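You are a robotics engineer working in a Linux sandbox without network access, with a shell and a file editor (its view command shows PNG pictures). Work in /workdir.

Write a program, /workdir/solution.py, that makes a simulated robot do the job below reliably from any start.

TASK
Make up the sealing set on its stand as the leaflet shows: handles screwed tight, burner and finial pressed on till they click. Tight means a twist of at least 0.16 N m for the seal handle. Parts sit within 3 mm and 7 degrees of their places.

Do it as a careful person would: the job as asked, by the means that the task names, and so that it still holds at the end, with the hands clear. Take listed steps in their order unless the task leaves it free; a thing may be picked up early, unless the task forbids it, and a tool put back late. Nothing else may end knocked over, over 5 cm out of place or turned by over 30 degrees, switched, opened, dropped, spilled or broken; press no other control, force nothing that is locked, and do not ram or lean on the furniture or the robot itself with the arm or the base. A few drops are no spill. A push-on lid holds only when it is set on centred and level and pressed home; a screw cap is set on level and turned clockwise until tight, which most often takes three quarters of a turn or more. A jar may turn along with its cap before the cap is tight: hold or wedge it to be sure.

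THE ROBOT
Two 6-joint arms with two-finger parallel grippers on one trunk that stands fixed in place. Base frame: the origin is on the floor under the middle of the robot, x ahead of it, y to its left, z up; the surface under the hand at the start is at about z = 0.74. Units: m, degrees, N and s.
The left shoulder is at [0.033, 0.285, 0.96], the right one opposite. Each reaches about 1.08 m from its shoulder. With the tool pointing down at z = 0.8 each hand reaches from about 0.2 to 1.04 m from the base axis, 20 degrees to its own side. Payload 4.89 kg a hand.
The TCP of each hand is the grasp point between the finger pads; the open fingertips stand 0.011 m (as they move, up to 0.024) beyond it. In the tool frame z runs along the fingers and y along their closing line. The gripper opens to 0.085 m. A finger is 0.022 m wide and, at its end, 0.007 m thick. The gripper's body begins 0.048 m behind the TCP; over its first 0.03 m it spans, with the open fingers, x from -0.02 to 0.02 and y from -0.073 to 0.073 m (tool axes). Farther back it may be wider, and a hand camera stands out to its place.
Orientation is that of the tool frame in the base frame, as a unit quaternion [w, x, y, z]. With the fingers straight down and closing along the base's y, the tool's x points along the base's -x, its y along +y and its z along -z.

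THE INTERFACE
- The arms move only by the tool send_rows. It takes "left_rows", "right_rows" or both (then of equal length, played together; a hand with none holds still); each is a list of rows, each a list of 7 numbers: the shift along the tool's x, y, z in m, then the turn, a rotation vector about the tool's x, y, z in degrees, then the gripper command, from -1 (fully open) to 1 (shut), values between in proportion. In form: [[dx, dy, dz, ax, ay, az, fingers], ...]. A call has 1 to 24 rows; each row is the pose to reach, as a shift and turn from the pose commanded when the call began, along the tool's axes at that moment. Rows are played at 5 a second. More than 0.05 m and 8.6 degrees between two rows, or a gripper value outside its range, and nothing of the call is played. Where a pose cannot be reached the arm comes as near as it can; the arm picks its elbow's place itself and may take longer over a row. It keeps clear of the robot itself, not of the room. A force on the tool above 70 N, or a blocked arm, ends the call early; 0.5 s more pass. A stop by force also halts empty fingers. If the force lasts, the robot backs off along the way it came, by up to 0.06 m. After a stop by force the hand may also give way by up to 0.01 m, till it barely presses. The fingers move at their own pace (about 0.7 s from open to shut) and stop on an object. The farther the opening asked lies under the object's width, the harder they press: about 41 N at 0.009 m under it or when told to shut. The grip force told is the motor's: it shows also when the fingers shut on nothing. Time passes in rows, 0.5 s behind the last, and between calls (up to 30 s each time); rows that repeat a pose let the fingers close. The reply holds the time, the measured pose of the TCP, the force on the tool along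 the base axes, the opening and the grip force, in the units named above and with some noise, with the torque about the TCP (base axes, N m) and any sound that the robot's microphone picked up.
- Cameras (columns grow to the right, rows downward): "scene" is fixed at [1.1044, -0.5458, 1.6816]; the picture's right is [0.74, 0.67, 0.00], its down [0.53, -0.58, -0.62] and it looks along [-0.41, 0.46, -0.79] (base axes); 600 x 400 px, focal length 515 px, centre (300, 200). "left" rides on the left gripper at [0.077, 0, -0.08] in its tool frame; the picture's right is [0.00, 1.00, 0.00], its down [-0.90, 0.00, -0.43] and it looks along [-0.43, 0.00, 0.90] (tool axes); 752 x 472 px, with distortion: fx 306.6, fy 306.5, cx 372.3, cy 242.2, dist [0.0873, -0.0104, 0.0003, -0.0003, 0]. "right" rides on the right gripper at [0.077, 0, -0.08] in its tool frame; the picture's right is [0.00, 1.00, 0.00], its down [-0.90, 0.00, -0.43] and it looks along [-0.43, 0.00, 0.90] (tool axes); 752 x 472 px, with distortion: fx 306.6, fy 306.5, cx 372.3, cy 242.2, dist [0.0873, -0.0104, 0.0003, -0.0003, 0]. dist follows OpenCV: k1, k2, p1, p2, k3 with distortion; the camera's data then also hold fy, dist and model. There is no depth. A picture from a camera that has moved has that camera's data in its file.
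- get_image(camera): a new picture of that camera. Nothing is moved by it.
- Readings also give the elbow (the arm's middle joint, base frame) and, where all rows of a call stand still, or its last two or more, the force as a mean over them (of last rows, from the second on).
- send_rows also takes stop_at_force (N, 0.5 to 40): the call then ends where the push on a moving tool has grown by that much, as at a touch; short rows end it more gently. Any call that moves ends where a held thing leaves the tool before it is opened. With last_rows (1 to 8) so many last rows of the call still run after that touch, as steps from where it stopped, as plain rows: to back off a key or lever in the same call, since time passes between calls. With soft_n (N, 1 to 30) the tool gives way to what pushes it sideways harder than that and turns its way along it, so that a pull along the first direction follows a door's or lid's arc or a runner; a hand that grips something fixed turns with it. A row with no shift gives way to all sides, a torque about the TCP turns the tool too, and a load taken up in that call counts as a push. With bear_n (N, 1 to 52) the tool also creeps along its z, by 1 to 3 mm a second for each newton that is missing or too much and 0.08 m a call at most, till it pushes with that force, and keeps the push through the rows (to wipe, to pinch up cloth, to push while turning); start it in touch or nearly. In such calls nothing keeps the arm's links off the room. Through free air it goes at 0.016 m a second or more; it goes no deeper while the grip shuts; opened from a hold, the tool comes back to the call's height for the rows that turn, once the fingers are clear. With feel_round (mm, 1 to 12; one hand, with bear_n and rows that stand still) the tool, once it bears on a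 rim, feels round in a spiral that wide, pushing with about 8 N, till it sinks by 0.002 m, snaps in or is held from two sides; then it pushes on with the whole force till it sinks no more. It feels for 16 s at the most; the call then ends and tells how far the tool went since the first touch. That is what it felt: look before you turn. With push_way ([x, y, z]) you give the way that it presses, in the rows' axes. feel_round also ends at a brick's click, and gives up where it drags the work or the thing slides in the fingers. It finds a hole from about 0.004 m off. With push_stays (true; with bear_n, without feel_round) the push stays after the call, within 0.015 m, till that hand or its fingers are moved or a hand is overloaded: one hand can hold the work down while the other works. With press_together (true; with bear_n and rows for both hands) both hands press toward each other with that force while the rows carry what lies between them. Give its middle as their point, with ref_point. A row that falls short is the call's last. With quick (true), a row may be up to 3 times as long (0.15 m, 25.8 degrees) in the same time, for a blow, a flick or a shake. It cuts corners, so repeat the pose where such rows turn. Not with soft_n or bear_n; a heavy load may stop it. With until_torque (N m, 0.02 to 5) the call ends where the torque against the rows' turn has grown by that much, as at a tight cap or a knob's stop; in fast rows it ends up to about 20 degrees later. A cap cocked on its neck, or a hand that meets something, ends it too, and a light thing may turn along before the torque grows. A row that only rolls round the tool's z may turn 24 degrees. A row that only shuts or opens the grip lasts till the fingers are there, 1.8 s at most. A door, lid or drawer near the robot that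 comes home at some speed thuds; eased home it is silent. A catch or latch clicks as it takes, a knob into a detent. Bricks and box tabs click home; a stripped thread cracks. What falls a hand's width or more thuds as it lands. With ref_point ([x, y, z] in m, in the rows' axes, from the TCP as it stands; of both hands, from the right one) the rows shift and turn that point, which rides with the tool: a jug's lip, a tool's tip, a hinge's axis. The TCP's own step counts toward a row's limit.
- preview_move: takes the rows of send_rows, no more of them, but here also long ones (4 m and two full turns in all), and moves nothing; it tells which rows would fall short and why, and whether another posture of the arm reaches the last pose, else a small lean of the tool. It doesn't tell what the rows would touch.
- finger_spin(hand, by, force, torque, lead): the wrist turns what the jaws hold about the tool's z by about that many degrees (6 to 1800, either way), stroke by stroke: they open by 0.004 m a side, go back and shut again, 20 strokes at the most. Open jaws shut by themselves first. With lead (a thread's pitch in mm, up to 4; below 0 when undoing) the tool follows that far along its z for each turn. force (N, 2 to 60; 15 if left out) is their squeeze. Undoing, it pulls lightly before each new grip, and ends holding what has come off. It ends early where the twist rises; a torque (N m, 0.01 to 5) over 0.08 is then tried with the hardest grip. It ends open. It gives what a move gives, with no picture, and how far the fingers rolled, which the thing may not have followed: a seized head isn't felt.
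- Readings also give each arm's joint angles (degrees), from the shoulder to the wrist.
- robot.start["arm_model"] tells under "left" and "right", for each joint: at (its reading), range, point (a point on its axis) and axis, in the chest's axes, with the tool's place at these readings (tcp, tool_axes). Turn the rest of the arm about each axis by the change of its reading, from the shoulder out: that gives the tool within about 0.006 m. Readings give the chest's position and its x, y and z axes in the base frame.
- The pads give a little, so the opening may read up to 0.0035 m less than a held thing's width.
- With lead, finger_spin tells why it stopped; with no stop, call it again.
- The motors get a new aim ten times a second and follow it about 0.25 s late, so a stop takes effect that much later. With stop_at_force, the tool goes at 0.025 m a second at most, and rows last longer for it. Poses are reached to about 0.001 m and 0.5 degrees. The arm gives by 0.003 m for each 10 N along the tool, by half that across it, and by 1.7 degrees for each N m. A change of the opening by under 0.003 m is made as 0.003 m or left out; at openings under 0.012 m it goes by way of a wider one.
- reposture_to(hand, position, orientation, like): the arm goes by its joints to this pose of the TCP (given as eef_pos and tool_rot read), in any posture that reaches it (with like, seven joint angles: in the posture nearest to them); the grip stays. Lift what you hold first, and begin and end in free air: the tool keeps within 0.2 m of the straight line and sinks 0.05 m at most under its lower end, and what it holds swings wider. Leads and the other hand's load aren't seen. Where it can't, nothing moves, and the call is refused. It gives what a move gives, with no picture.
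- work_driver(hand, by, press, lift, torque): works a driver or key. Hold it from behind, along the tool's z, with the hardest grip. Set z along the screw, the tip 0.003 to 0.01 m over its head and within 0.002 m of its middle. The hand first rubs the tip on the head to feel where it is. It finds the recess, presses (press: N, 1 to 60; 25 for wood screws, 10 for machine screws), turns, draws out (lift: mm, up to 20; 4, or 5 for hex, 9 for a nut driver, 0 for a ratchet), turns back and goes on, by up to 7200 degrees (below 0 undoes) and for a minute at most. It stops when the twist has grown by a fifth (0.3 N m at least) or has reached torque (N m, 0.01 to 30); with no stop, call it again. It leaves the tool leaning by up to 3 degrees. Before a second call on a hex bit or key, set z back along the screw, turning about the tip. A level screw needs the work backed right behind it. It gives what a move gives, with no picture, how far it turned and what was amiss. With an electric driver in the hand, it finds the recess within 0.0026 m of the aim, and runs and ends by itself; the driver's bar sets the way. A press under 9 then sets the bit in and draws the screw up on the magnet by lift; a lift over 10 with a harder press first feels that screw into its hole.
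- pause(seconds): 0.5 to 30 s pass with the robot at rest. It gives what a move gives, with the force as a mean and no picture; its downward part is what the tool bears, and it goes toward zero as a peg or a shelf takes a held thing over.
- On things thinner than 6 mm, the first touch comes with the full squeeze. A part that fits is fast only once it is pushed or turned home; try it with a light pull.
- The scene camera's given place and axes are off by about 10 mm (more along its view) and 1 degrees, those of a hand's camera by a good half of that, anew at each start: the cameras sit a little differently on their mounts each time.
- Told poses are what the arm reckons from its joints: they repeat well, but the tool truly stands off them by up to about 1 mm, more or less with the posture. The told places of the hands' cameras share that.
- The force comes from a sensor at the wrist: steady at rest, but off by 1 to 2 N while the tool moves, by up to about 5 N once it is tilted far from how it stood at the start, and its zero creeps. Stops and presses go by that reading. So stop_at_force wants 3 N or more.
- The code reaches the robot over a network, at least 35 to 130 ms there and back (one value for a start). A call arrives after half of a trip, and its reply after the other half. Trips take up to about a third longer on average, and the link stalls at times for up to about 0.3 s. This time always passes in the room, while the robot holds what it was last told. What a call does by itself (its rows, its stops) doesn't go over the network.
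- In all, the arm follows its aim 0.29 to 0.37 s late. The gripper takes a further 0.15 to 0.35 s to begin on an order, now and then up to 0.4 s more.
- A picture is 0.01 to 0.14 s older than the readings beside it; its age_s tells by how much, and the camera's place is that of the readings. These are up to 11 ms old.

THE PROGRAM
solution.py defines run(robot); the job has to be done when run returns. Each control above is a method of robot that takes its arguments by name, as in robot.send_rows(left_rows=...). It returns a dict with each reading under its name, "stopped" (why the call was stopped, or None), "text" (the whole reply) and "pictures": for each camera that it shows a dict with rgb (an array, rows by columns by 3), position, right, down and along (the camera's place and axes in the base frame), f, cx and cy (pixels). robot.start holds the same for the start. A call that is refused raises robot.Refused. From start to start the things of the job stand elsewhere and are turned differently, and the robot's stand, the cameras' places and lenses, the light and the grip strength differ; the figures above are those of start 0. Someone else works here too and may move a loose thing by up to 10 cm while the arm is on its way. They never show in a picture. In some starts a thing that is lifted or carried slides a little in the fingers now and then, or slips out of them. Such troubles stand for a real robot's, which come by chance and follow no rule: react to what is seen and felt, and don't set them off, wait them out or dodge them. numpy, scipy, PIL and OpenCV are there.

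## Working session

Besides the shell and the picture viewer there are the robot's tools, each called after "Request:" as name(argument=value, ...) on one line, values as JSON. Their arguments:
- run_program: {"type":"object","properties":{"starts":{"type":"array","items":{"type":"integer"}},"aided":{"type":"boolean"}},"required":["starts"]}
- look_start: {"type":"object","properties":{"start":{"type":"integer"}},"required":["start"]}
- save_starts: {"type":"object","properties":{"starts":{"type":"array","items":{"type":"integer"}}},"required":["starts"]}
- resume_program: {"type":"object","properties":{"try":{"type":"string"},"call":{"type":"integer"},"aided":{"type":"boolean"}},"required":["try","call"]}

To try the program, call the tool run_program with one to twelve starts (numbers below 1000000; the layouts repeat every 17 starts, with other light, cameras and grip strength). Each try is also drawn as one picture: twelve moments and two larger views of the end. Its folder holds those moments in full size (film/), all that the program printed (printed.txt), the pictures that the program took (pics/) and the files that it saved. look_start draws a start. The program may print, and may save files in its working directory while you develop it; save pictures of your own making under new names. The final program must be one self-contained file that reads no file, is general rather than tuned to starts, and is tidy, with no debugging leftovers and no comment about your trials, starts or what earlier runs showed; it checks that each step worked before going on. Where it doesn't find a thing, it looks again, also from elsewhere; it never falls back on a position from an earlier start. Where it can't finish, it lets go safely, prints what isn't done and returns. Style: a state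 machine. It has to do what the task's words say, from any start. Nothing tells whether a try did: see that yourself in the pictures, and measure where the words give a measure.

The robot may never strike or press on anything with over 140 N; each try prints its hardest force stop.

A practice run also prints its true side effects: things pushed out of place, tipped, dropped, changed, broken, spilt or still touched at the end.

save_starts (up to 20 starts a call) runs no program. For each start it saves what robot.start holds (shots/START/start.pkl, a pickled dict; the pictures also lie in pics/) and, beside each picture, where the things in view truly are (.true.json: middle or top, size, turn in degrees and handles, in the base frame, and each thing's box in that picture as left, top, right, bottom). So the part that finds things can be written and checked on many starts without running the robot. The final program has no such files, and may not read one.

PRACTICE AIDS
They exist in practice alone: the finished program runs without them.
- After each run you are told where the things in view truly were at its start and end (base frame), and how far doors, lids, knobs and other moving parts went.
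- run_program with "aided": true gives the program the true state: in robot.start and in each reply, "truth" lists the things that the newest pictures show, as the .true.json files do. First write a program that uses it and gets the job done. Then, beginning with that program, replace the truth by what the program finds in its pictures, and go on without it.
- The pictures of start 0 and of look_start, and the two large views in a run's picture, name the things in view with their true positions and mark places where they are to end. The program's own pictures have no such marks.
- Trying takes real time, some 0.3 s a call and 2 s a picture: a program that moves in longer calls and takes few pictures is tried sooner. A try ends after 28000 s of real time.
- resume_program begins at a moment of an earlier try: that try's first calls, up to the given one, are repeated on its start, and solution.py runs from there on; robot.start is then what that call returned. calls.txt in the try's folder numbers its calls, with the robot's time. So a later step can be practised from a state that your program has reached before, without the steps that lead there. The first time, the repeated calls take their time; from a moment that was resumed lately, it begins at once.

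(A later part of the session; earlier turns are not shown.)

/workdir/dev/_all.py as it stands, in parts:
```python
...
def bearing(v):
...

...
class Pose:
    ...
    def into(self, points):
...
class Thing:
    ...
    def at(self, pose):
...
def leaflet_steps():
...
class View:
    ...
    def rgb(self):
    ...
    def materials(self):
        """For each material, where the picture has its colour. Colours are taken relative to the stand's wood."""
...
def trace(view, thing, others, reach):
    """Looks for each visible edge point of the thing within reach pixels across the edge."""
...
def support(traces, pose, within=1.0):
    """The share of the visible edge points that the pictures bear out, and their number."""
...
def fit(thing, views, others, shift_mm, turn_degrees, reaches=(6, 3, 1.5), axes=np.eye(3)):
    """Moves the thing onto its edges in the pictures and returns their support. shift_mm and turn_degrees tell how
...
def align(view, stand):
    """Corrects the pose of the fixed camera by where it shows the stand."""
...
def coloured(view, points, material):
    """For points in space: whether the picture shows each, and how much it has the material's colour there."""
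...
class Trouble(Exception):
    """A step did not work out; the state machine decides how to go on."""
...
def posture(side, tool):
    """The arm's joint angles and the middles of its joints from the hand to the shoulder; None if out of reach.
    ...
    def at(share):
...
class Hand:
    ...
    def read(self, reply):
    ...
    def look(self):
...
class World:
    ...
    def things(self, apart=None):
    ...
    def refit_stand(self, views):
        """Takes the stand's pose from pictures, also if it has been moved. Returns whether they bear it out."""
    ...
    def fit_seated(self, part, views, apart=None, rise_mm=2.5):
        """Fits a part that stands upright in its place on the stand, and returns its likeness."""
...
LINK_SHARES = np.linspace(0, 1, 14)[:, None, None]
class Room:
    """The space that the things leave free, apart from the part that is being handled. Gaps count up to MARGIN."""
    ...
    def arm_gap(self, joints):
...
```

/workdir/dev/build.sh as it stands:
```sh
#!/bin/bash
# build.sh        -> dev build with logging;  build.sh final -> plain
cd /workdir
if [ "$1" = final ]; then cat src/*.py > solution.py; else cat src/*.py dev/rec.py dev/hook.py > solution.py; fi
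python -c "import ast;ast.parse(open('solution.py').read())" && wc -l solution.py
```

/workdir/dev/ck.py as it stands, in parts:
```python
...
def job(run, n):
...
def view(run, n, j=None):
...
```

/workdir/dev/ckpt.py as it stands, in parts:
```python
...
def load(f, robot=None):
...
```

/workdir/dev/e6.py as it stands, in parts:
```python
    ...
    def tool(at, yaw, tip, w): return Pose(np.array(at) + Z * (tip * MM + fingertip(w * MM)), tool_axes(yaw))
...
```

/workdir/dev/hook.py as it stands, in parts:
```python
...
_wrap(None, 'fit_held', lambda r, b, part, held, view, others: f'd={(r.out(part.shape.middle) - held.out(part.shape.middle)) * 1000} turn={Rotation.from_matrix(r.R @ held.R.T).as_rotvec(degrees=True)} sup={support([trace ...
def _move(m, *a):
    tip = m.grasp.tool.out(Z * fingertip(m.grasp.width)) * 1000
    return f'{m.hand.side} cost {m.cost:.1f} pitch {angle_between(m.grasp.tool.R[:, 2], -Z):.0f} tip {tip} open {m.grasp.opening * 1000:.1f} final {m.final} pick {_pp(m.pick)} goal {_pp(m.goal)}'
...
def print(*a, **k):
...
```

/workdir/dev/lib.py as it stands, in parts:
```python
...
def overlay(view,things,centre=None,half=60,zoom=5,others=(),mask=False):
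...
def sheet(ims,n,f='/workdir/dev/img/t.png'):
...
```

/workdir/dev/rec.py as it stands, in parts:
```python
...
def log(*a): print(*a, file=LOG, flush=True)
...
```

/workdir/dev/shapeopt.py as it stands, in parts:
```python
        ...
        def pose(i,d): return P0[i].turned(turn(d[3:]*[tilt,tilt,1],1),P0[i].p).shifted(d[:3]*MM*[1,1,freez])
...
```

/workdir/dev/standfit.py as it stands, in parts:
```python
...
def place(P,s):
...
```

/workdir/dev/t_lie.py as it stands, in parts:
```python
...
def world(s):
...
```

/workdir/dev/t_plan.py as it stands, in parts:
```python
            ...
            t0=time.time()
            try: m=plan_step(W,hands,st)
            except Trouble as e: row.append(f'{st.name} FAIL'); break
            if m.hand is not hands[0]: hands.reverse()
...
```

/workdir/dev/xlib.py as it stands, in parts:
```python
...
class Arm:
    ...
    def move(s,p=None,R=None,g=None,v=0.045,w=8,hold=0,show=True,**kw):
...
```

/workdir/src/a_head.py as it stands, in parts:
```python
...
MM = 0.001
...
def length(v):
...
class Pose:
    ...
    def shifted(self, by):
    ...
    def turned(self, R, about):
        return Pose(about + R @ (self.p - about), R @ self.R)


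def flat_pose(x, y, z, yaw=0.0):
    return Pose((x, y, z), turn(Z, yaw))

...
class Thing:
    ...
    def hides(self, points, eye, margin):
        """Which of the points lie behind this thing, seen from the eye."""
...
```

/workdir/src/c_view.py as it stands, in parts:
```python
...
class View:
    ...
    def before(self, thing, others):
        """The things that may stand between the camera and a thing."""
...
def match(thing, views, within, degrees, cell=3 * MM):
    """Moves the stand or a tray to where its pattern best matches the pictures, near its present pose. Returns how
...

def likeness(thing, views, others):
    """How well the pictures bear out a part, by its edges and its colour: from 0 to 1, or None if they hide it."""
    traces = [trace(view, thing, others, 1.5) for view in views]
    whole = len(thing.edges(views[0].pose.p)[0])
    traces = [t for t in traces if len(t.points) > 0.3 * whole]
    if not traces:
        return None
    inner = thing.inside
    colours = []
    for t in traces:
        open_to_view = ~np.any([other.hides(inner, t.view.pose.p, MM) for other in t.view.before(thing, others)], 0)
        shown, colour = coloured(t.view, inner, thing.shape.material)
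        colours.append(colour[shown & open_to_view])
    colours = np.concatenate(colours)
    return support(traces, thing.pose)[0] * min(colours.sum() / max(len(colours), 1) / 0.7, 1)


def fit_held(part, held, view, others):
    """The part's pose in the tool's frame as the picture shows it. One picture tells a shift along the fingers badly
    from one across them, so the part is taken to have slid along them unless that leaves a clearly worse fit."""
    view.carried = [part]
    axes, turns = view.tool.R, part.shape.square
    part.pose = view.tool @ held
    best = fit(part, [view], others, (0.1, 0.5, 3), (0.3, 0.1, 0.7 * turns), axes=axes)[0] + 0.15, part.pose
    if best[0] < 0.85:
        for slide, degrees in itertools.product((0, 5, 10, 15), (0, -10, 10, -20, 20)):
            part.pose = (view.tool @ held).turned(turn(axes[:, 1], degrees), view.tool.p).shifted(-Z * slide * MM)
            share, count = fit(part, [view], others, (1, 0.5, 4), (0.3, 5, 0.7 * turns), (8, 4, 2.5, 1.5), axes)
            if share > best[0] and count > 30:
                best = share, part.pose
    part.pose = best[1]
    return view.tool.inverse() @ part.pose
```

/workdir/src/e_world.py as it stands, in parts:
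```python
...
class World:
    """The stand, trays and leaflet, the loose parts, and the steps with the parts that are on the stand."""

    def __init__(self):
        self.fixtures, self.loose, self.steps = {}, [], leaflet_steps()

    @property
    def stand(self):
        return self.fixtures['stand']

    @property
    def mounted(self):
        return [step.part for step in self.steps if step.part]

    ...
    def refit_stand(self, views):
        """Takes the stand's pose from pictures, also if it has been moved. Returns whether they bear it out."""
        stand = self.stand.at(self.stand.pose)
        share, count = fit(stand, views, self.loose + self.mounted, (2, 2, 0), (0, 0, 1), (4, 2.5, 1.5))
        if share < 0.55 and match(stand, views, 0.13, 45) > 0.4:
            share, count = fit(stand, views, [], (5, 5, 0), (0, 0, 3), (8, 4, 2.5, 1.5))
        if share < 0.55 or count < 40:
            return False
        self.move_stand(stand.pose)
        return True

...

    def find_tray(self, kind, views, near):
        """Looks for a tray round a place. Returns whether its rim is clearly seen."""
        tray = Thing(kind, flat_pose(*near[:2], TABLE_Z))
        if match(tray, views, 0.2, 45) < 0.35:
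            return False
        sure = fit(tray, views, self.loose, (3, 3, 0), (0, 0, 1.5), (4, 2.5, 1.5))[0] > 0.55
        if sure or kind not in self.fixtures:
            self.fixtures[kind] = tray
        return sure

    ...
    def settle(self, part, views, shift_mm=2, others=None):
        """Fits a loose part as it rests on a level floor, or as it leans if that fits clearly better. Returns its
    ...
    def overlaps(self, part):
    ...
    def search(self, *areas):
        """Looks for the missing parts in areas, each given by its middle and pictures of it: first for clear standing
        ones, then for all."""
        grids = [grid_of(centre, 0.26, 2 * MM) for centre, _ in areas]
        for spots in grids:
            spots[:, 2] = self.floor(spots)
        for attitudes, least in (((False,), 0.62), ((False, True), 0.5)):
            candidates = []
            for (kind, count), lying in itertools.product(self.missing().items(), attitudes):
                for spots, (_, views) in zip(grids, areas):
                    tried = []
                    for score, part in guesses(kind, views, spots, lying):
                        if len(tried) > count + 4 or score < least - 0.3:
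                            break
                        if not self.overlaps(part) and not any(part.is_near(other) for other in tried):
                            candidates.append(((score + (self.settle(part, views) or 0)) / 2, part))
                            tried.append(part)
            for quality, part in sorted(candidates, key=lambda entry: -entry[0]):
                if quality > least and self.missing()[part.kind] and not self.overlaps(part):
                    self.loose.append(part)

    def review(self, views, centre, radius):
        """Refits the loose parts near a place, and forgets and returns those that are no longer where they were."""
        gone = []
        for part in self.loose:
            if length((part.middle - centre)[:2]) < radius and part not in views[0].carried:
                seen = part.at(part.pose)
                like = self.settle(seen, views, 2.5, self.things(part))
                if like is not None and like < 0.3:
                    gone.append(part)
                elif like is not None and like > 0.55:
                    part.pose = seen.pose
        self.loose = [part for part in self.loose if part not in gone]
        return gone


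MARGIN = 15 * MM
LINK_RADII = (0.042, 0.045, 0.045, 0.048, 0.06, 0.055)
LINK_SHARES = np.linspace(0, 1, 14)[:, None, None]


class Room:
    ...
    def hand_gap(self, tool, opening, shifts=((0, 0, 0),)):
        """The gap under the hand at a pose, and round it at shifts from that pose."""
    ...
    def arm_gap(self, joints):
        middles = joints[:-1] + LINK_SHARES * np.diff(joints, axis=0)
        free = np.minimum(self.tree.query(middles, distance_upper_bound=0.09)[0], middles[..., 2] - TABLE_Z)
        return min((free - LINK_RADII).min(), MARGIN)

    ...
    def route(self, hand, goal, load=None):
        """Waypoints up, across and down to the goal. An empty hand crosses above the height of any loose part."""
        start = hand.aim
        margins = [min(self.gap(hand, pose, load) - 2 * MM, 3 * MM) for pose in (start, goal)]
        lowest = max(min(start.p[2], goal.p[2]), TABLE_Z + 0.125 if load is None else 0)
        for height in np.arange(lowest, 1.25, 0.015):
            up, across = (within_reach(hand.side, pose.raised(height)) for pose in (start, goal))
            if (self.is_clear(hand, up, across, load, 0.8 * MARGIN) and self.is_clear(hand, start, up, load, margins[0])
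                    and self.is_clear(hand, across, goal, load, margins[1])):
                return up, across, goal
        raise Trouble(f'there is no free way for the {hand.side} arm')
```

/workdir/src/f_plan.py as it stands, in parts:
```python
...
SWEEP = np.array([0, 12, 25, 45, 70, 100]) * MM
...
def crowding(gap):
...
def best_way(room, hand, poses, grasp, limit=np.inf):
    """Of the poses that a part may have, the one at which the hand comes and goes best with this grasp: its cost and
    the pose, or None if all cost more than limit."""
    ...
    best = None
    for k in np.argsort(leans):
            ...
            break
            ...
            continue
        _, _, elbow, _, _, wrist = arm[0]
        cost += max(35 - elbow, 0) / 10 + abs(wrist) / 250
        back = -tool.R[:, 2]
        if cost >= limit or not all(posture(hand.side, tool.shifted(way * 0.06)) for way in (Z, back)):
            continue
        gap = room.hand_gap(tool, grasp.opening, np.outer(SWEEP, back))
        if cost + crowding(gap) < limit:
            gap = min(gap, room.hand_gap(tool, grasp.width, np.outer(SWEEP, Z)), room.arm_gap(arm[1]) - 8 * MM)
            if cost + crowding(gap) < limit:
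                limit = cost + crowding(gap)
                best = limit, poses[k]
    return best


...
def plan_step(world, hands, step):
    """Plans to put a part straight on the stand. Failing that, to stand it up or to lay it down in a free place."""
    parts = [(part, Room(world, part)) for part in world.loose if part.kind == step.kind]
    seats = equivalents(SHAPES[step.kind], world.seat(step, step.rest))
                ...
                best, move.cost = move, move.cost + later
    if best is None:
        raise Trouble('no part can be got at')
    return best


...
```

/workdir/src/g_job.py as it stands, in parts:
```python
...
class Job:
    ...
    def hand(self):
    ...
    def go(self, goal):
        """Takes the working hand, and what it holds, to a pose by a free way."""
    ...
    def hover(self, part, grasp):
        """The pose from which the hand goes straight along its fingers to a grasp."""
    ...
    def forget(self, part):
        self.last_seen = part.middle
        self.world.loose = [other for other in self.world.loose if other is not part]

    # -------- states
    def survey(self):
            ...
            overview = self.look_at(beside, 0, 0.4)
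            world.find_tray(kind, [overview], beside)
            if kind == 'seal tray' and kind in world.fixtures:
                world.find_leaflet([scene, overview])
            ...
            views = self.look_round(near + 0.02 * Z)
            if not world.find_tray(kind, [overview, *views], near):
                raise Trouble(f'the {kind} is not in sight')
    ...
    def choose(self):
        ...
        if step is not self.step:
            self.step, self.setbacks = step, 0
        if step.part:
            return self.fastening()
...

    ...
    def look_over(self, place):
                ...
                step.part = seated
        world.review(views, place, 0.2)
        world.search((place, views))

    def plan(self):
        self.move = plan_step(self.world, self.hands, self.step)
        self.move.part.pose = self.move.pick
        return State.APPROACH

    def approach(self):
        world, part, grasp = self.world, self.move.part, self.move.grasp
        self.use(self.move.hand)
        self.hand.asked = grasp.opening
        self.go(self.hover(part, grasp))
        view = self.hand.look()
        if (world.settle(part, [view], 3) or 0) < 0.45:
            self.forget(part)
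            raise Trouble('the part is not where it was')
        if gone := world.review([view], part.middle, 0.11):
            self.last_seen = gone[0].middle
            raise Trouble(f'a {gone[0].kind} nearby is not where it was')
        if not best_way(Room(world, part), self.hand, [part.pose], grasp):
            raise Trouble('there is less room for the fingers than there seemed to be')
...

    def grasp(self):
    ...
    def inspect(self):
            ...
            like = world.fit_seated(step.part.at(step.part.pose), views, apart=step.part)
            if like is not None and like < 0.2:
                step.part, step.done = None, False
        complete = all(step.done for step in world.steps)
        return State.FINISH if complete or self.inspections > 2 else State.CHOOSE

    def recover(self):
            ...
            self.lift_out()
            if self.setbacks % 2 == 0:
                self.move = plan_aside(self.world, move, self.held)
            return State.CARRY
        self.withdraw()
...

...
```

```bash
cd /workdir && cat > dev/t3.py <<'EOF'
from ck import *
ims=[]
for run in ('014_start12','014_start1'):
    j=job(run,237); L=j.world.fixtures['leaflet']
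    pics=[(int(l.split()[0][1:]),l.split()[2]) for l in open(f'/workdir/runs/{run}/log.txt') if ' picture ' in l][:12]
    print(pics)
    st=pickle.load(open(f'/workdir/runs/{run}/start.pkl','rb'))
    sc=view(run,[n for n,c in pics if c=='scene'][0],j); align(sc,j.world.stand)
    im=np.zeros((472,752,3),np.uint8); im[:400,:600]=overlay(sc,j.world.fixtures.values(),zoom=1); ims.append(im)
    ims+= [overlay(view(run,n,j),j.world.fixtures.values(),zoom=1) for n in (pics[0][0],)]
j=job('014_start1',215); v=view('014_start1',215,j); print(v.last['right_joint angles'],v.last['right_elbow'])
a,J=posture('right',v.tool); R=Room(j.world); print(a,'\n',J*1000,R.arm_gap(J)*1000); L=j.world.fixtures['leaflet']; print(L.pose.into(J)*1000)
m=J[:-1]+LINK_SHARES*np.diff(J,axis=0); print((R.tree.query(m)[0].min(axis=0))*1000)
sheet(ims,2)
EOF
cd dev; python t3.py; ls ../runs/014_start1/film
```

```text
[(5, 'right'), (7, 'right'), (9, 'right'), (11, 'right'), (13, 'right'), (14, 'scene'), (16, 'right'), (18, 'right'), (20, 'right'), (23, 'left'), (25, 'left'), (27, 'left')]
[(5, 'right'), (7, 'right'), (9, 'right'), (11, 'right'), (13, 'right'), (14, 'scene'), (16, 'right'), (18, 'right'), (20, 'right'), (23, 'left'), (25, 'left'), (27, 'left')]
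[-4.4, 72.0, 0.0, 19.5, 50.7, 92.8, -3.5] [0.4641, -0.4439, 1.091]
[-4.37 72.05 19.42 50.68 92.78 -3.49] 
 [[ 867.58 -352.61  932.36]
 [ 939.56 -352.76 1015.54]
 [ 864.08 -346.99 1080.88]
 [ 853.42 -486.59 1080.88]
 [ 463.15 -450.78 1090.96]
 [ 473.65 -313.18 1090.96]
 [  70.5  -282.4   960.  ]] -3.1856550442722757
[[  -5.49  -12.52  406.41]
 [  -5.47   23.52  510.34]
 [   0.12  117.85  477.63]
 [-139.5   123.02  468.68]
 [-104.59  326.93  135.66]
 [  33.03  321.84  144.48]
 [  62.87  410.03 -270.2 ]]
[196.79 303.83 334.29 138.31 138.31  51.81]
00_0s.png
01_30s.png
02_85s.png
03_126s.png
04_179s.png
05_250s.png
06_319s.png
07_450s.png
08_622s.png
09_771s.png
10_900s.png
11_1017s.png
```

View /workdir/dev/img/t.png

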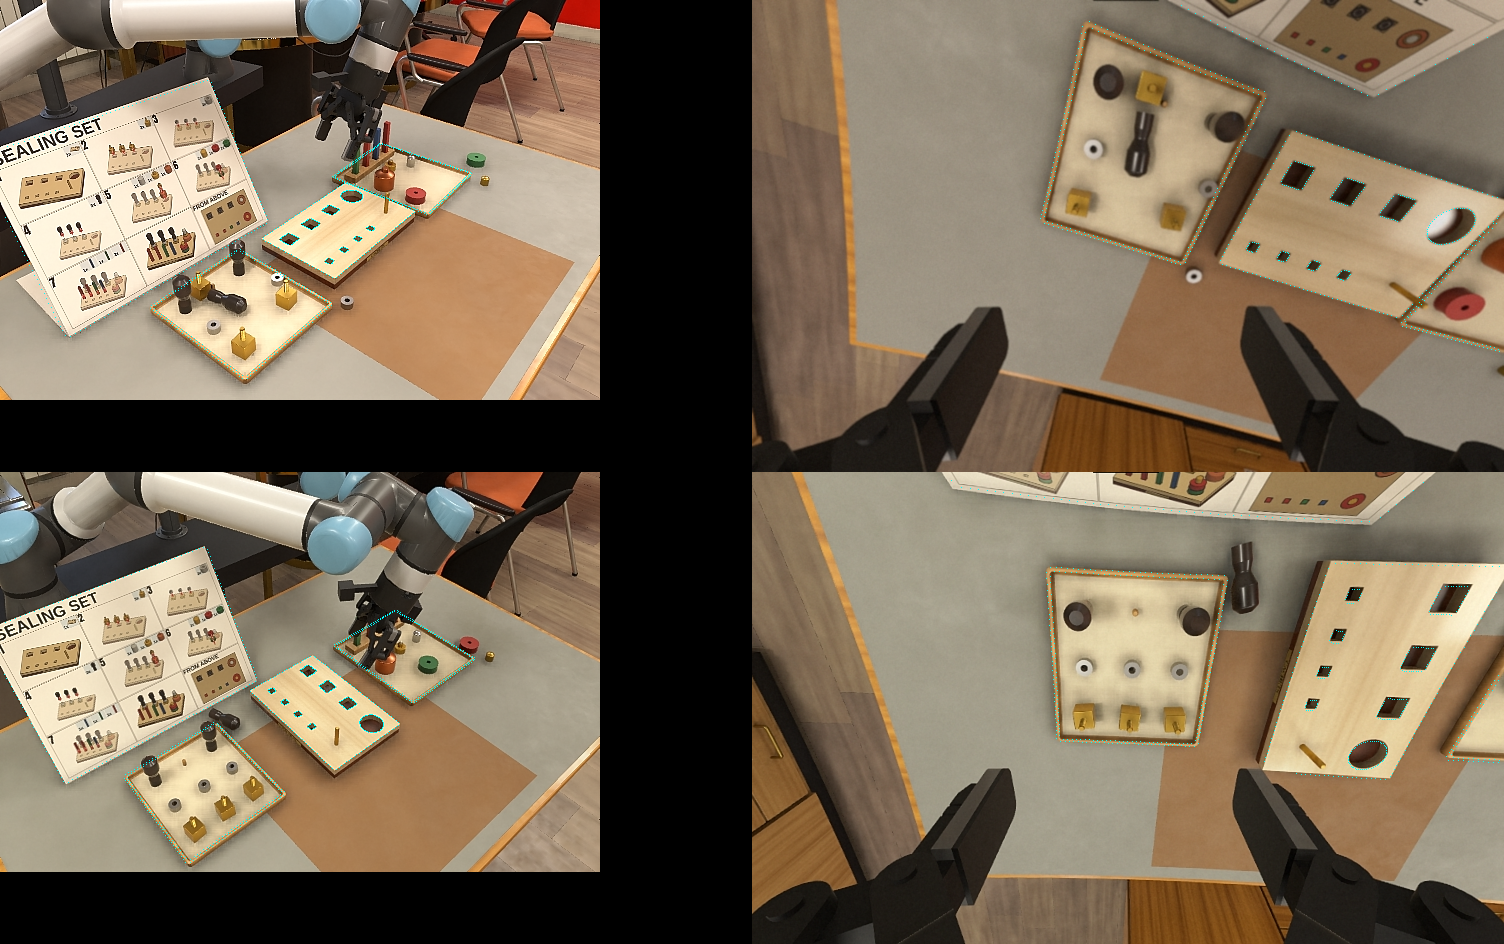

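```bash
cd /workdir
cat > dev/t2.py <<'EOF'
from ck import *
ims=[]
j=job('014_start14',255); v=view('014_start14',256,j)
p=[q for q in j.world.loose if q.kind=='green baton'][0]; o=j.world.things(p)
print(p.pose.p*1000,bearing(p.pose.R[:,0]),p.tilt, support([trace(v,p,o,1.5)],p.pose), coloured(v,p.inside,'green')[1].mean())
ims.append(overlay(v,[p],p.middle,70,4)); m=overlay(v,[],p.middle,70,4)
v.rgb[:]=v.materials['green'][...,None]; ims.append(overlay(v,[],p.middle,70,4))
L=open('/workdir/runs/014_start1/log.txt').read().split('== PLAN [baton 3')[1].split('== PLAN')[0]; print('\n'.join(l[:230] for l in L.split('\n') if 'settle' in l or 'plan' in l or '#406' in l or '#40' in l and 'send' in l))
j=job('014_start1',399); p=j.move.part
ns=[int(l.split()[0][1:]) for l in L.split('\n') if 'picture' in l]; print(ns)
j=job('014_start1',ns[0]); ims.append(overlay(view('014_start1',ns[0],j),[j.move.part],j.move.part.middle,70,4))
j=job('014_start1',ns[1]); v=view('014_start1',ns[1],j); p=j.move.part; v.carried=[p]; ims.append(overlay(v,[p,j.world.stand],p.middle-0.02*Z,70,4))
print(p.tilt,bearing(p.axis),v.tool.R[:,0])
q=p.at(p.pose); v.carried=[q]; print(fit(q,[v],[],(1,.5,3),(.3,3,.7),axes=v.tool.R),q.tilt,bearing(q.axis),(q.pose.p-p.pose.p)*1000)
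sheet(ims,2)
EOF
cd dev; python t2.py
```

```text
[651.26 138.32 745.  ] -2.4220883097069676 0.0 (0.4699424207210541, 90) 0.2865614538498326
   plan_step 0.4s: right cost 0.5 pitch 0 tip [ 0.  0. 32.] open 21.0 final True pick [574.17 100.75 745.  ] tilt 0.0 az 0 yaw 2.8 goal [ 661.31 -142.53  754.01] tilt 0.0 az 0 yaw 0.7
   settle 0.0s: green baton like 0.96 d=[-0.96 -0.32  0.  ] tilt 0
   settle 0.0s: green baton like 0.98 d=[-0.01 -0.01  0.  ] tilt 0
   settle 0.0s: blue baton like 0.84 d=[-0.49 -0.39  0.  ] tilt 0
#400 t=811.5 send_r r 1 {} p=[573.4 100.1 801.4] F=[-0.6, 0.5, 0.3] T=[-0.09, -0.11, 0.0] w=12.0/50.9
#401 t=813.2 send_r r 5 q p=[573.3 100.2 821.6] F=[-0.3, 0.5, -1.1] T=[-0.06, -0.07, -0.01] w=12.0/51.2
#402 t=817.4 send_r r 17 q p=[ 662.  -142.4  849.2] F=[-0.7, 0.3, -0.1] T=[-0.03, -0.14, 0.0] w=12.0/51.2
#404 t=819.0 send_r r 4 q p=[ 661.3 -143.   829.5] F=[-0.5, 0.6, 0.1] T=[-0.1, -0.12, -0.02] w=12.0/50.5
#405 t=820.7 send_r r 8 {'stop_at_force': 4} p=[ 661.6 -142.7  822.8] F=[-0.2, 0.8, -0.7] T=[-0.09, 0.01, 0.01] w=12.0/50.7 stopped in row 5 (right hand): the force on the tool changed by as much as was asked; the commanded pose n
#406 t=828.4 send_r r 4 {'bear_n': 10, 'feel_round': 3, 'push_way': [4.525419123040278e-05, -0.0011523129167360572, 0.9999993350632919]} p=[ 658.3 -143.9  810.5] F=[0.2, 0.4, 0.8] T=[-0.04, 0.04, -0.01] w=12.0/50.2 the right tool 
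#407 t=829.4 send_r r 1 {'stop_at_force': 4} p=[ 658.3 -143.9  810.5] F=[0.4, 0.4, 0.0] T=[-0.03, 0.03, -0.01] w=12.0/51.0 stopped in row 1 (right hand): the force on the tool changed by as much as was asked; the commanded pose no
#408 t=830.5 send_r r 1 {} p=[ 658.3 -143.9  810.5] F=[0.1, 0.3, -0.2] T=[-0.03, 0.02, -0.01] w=20.4/0.0
#409 t=832.4 send_r r 6 q p=[ 654.7 -144.9  888.4] F=[-0.7, 0.1, -0.8] T=[0.01, -0.14, -0.01] w=20.4/0.1
[397, 403, 410]
0.2490684622055824 100.04526616061023 [-1.   -0.01 -0.  ]
(0.8600286245346069, 103) 0.7275742577083706 27.722251905388894 [-0.19 -0.08 -0.61]
```

View /workdir/dev/img/t.png

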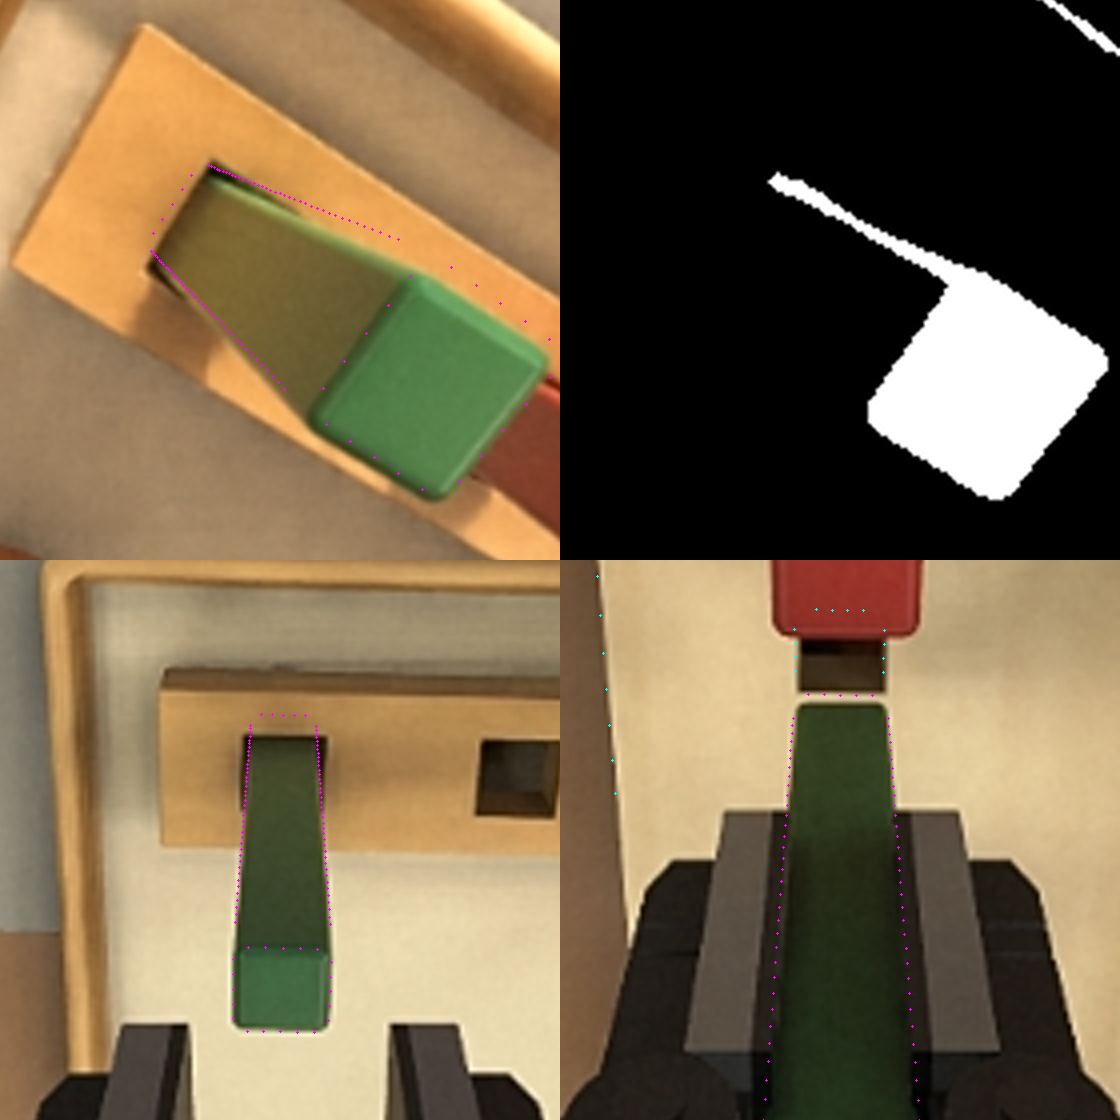

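```bash
cd /workdir && cat > dev/ed.py <<'EOF'
def edit(f, *pairs):
    p = '/workdir/src/' + f; s = open(p).read()
    for a, b in zip(pairs[::2], pairs[1::2]):
        assert s.count(a) == 1, (s.count(a), a)
        s = s.replace(a, b)
    open(p, 'w').write(s)
def swap(f, start, end, new):
    p = '/workdir/src/' + f; s = open(p).read()
    assert s.count(start) == 1, (s.count(start), start)
    i = s.index(start); j = s.index(end, i + len(start)) if end else len(s)
    open(p, 'w').write(s[:i] + new + s[j:])
EOF
cd dev && python - <<'EOF'
from ed import *
swap('c_view.py','def likeness(','def fit_held(','''def likeness(thing, views, others):
    """How well the pictures bear out a part, by its edges and its colour: from 0 to 1, or None if they hide it."""
    inner, traces, colours = thing.inside, [], []
    for view in views:
        edges = trace(view, thing, others, 1.5)
        shown, colour = coloured(view, inner, thing.shape.material)
        for other in view.before(thing, others):
            shown &= ~other.hides(inner, view.pose.p, MM)
        if len(edges.points) > 0.3 * len(thing.edges(view.pose.p)[0]) and shown.mean() > 0.2:
            traces.append(edges)
            colours.append(colour[shown])
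    return support(traces, thing.pose)[0] * min(np.concatenate(colours).mean() / 0.7, 1) if traces else None


''')
edit('e_world.py',
'''    """The stand, trays and leaflet, the loose parts, and the steps with the parts that are on the stand."""

    def __init__(self):
        self.fixtures, self.loose, self.steps = {}, [], leaflet_steps()
''','''    """The stand, trays and leaflet, the loose parts, and the steps with the parts that are on the stand. refuted are
    parts that a close look did not bear out; shunned are poses of the tool in which the present step went wrong."""

    def __init__(self):
        self.fixtures, self.loose, self.steps = {}, [], leaflet_steps()
        self.refuted, self.shunned = [], []
''',
'''self.loose + self.mounted, (2, 2, 0), (0, 0, 1), (4, 2.5, 1.5))''','''self.loose + self.mounted, (2, 2, 1), (0, 0, 1), (4, 2.5, 1.5))''',
'''share, count = fit(stand, views, [], (5, 5, 0), (0, 0, 3), (8, 4, 2.5, 1.5))''','''share, count = fit(stand, views, [], (5, 5, 1), (0, 0, 3), (8, 4, 2.5, 1.5))''',
'''    def find_tray(self, kind, views, near):''','''    def find_tray(self, kind, views, near, within=0.11):''',
'''match(tray, views, 0.2, 45)''','''match(tray, views, within, 45)''',
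'''                        if not self.overlaps(part) and not any(part.is_near(other) for other in tried):
                            candidates.append(((score + (self.settle(part, views) or 0)) / 2, part))
''','''                        if not self.overlaps(part) and not any(part.is_near(other) for other in tried):
                            quality = (score + (self.settle(part, views) or 0)) / 2
                            candidates.append((quality - 0.1 * sum(map(part.is_near, self.refuted)), part))
''',
'''"""Refits the loose parts near a place, and forgets and returns those that are no longer where they were."""''',
'''"""Refits the loose parts near a place, and returns those that are no longer where they were."""''',
'''                if like is not None and like < 0.3:
                    gone.append(part)
                elif like is not None and like > 0.55:
                    part.pose = seen.pose
        self.loose = [part for part in self.loose if part not in gone]
''','''                if like is not None and like < 0.2:
                    gone.append(part)
                elif like is not None and like > 0.55:
                    part.pose = seen.pose
''',
'''LINK_RADII = (0.042, 0.045, 0.045, 0.048, 0.06, 0.055)
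LINK_SHARES = np.linspace(0, 1, 14)[:, None, None]
''','''LINK_SHARES = np.linspace(0, 1, 14)[:, None, None]
LINK_RADII = np.array([(0.042, 0.072, 0.072, 0.072, 0.09, 0.09)] + [(0.042, 0.046, 0.046, 0.05, 0.062, 0.06)] * 13)
''',
'''distance_upper_bound=0.09)''','''distance_upper_bound=0.11)''',
'''        start = hand.aim
        margins =''','''        start = hand.aim
        if self.gap(hand, goal, load) < 0:
            raise Trouble(f'there is no room for the {hand.side} arm')
        margins =''')
edit('f_plan.py',
'''        cost += max(35 - elbow, 0) / 10 + abs(wrist) / 250
        back = -tool.R[:, 2]
        if cost >= limit or not all(posture(hand.side, tool.shifted(way * 0.06)) for way in (Z, back)):
            continue
        gap = room.hand_gap(tool, grasp.opening, np.outer(SWEEP, back))
        if cost + crowding(gap) < limit:
            gap = min(gap, room.hand_gap(tool, grasp.width, np.outer(SWEEP, Z)), room.arm_gap(arm[1]) - 8 * MM)
''','''        cost += max(35 - elbow, 0) / 10 + abs(wrist) / 250 + 3 * sum(map(tool.is_near, room.world.shunned))
        if cost >= limit:
            continue
        back = -tool.R[:, 2]
        arms = [arm, *(posture(hand.side, tool.shifted(way)) for way in (0.06 * Z, 0.06 * back, 0.11 * back))]
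        if not all(arms[:3]):
            continue
        gap = room.hand_gap(tool, grasp.opening, np.outer(SWEEP, back))
        if cost + crowding(gap) < limit:
            gap = min(gap, room.hand_gap(tool, grasp.width, np.outer(SWEEP, Z)),
                      *(room.arm_gap(arm[1]) - 8 * MM for arm in arms if arm))
''')
edit('a_head.py','''        return Pose(about + R @ (self.p - about), R @ self.R)
''','''        return Pose(about + R @ (self.p - about), R @ self.R)

    def is_near(self, other):
        return length(self.p - other.p) < 15 * MM and (self.R * other.R).sum() > 2.6
''')
edit('g_job.py',
'''            world.find_tray(kind, [overview], beside)
''','''            within = 0.11 + 0.03 * self.setbacks
            world.find_tray(kind, [overview], beside, within)
''',
'''[overview, *views], near):''','''[overview, *views], near, within):''',
'''            self.step, self.setbacks = step, 0
''','''            self.step, self.setbacks, self.world.shunned = step, 0, []
''',
'''        world.review(views, place, 0.2)
''','''        for part in world.review(views, place, 0.2):
            world.loose.remove(part)
''',
'''        self.move = plan_step(self.world, self.hands, self.step)
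        self.move.part.pose''','''        self.move = plan_step(self.world, self.hands, self.step)
        if self.move is None:
            for part in [part for part in self.world.loose if part.kind == self.step.kind]:
                self.forget(part)
            raise Trouble('no part can be got at')
        self.move.part.pose''',
'''        self.last_seen = part.middle
        self.world.loose = [other''','''        self.last_seen = part.middle
        self.world.refuted.append(part)
        self.world.loose = [other''',
'''        self.hand.asked = grasp.opening
        self.go(self.hover(part, grasp))
        view = self.hand.look()
        if (world.settle(part, [view], 3) or 0) < 0.45:
            self.forget(part)
            raise Trouble('the part is not where it was')
        if gone := world.review([view], part.middle, 0.11):
''','''        self.hand.asked = grasp.opening
        world.shunned.append(part.pose @ grasp.tool)
        self.go(self.hover(part, grasp))
        view = self.hand.look()
        if (world.settle(part, [view], 3) or 0) < (0.2 if self.setbacks else 0.4):
            self.forget(part)
            raise Trouble('the part is not where it was')
        if (gone := world.review([view], part.middle, 0.11)) and not self.setbacks:
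''',
'''            if self.setbacks % 2 == 0:
''','''            if self.setbacks % 2 == 0:
                self.world.shunned.append(move.goal @ move.grasp.tool)
''')
edit('f_plan.py','''    if best is None:
        raise Trouble('no part can be got at')
    return best''','''    return best''',
'''Failing that, to stand it up or to lay it down in a free place."""''','''Failing that, to stand it up or to lay it down in a free place.
    None if no part can be got at."""''')
edit('g_job.py','''        if not best_way(Room(world, part), self.hand, [part.pose], grasp):''','''        if not best_way(Room(world, part), self.hand, [part.pose], grasp):''')
EOF
cd /workdir; sed -i 's/^def _move(m, \*a):/def _move(m, *a):\n    if m is None: return "None"/' dev/hook.py
sed -i 's/try: m=plan_step(W,hands,st)/m=plan_step(W,hands,st)/; s/except Trouble as e: row/if m is None: row/' dev/t_plan.py
(python dev/t_plan.py 2 4 8 9 11 12 | tr '|' '\n' | grep -E "ASIDE|FAIL|arc|^ ?[0-9]+ |press" > /tmp/a.txt & python dev/t_plan.py 0 1 5 6 14 16 | tr '|' '\n' | grep -E "ASIDE|FAIL|arc|^ ?[0-9]+ |press" > /tmp/b.txt; wait); cat /tmp/a.txt /tmp/b.txt
```

```text
 2 94s die 1:r c3.9 p0 tip0,18 o4.5 8s 
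 handle 3:r c16.1 p90 tip3,52 o4.5 ASIDE tilt86 28s 
 handle 3:r c10.2 p45 tip3,52 o4.5 ASIDE tilt0 7s 
 4 93s die 1:r c3.9 p0 tip0,18 o4.5 6s 
 handle 3:r c18.2 p90 tip-3,60 o4.5 ASIDE tilt86 38s 
 handle 3:r c10.4 p45 tip3,52 o4.5 ASIDE tilt0 7s 
 8 84s die 1:l c5.5 p0 tip0,18 o4.5 28s 
 handle 3:l c18.3 p90 tip3,52 o4.5 ASIDE tilt86 7s 
 handle 3:l c10.1 p45 tip3,52 o4.5 ASIDE tilt0 10s 
 9 164s die 1:r c3.9 p0 tip0,18 o4.5 6s 
 handle 3:r c14.6 p90 tip3,50 o4.5 ASIDE tilt86 13s 
 handle 3:l c10.5 p45 tip0,40 o4.5 ASIDE tilt0 13s 
 11 82s die 1:r c3.8 p0 tip0,18 o4.5 6s 
 handle 2:r c10.4 p45 tip3,52 o4.5 ASIDE tilt0 20s 
 handle 3:r c14.8 p90 tip-3,50 o4.5 ASIDE tilt86 14s 
 handle 3:r c10.1 p45 tip-3,52 o4.5 ASIDE tilt0 5s 
 press r 0.0 c1.5 
 12 28s die 1:r c3.9 p0 tip0,18 o4.5 2s 
 handle 3:r c10.1 p45 tip3,52 o4.5 ASIDE tilt0 4s 
 0 64s die 1:r c3.8 p0 tip0,18 o4.5 6s 
 handle 3:l c14.6 p45 tip0,50 o4.5 ASIDE tilt0 14s 
 1 70s die 1:r c3.9 p0 tip0,18 o4.5 3s 
 handle 3:l c19.0 p90 tip3,56 o4.5 ASIDE tilt86 15s 
 handle 3:l c10.5 p45 tip3,48 o4.5 ASIDE tilt0 14s 
 press r 0.0 c1.5 
 5 142s die 1:r c8.0 p15 tip3,31 o4.5 30s 
 arc[0, 120] 
 handle 3:r c14.5 p45 tip0,50 o4.5 ASIDE tilt0 10s 
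 6 89s die 1:r c3.9 p0 tip0,18 o4.5 7s 
 handle 3:r c14.0 p45 tip0,50 o4.5 ASIDE tilt0 26s 
 14 62s die 1:r c3.8 p0 tip0,18 o4.5 8s 
 16 57s die 1:r c4.8 p0 tip0,18 o4.5 12s 
 handle 3:r c14.0 p45 tip0,50 o4.5 ASIDE tilt0 8s 
```

```bash
cd /workdir && cat > dev/t2.py <<'EOF'
from ck import *
for run in ('014_start1','014_start0'):
    L=open(f'/workdir/runs/{run}/log.txt').read().split('== INSPECT')[1].split('== ')[0]
    n0=int(L.split('after call ')[1].split()[0]); ns=[int(l.split()[0][1:]) for l in L.split('\n') if 'picture' in l]
    j=job(run,n0); vs=[view(run,n,j) for n in ns]; W=j.world; W.refit_stand(vs)
    print([(s.name, (lambda l: l and round(l,2))(W.fit_seated(s.part.at(s.part.pose),vs,apart=s.part))) for s in W.steps])
EOF
cd dev; python t2.py; cd ..; dev/build.sh
```

```text
[('die 1', None), ('die 2', None), ('die 3', None), ('ferrule 1', None), ('ferrule 2', None), ('ferrule 3', None), ('handle 1', 0.96), ('handle 2', 0.93), ('handle 3', 0.96), ('lamp', 0.83), ('burner', None), ('snuffer', np.float64(0.73)), ('green spool', None), ('red spool', 0.96), ('finial', 0.84), ('baton 1 (red)', 0.9), ('baton 2 (red)', 0.95), ('baton 3 (green)', 0.94), ('baton 4 (blue)', 0.93)]
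[('die 1', None), ('die 2', None), ('die 3', None), ('ferrule 1', None), ('ferrule 2', None), ('ferrule 3', None), ('handle 1', 0.98), ('handle 2', 0.96), ('handle 3', 0.92), ('lamp', 0.95), ('burner', None), ('snuffer', 0.91), ('green spool', None), ('red spool', 0.95), ('finial', np.float64(0.85)), ('baton 1 (red)', 0.76), ('baton 2 (red)', 0.89), ('baton 3 (green)', 0.93), ('baton 4 (blue)', 0.9)]
2033 solution.py
```

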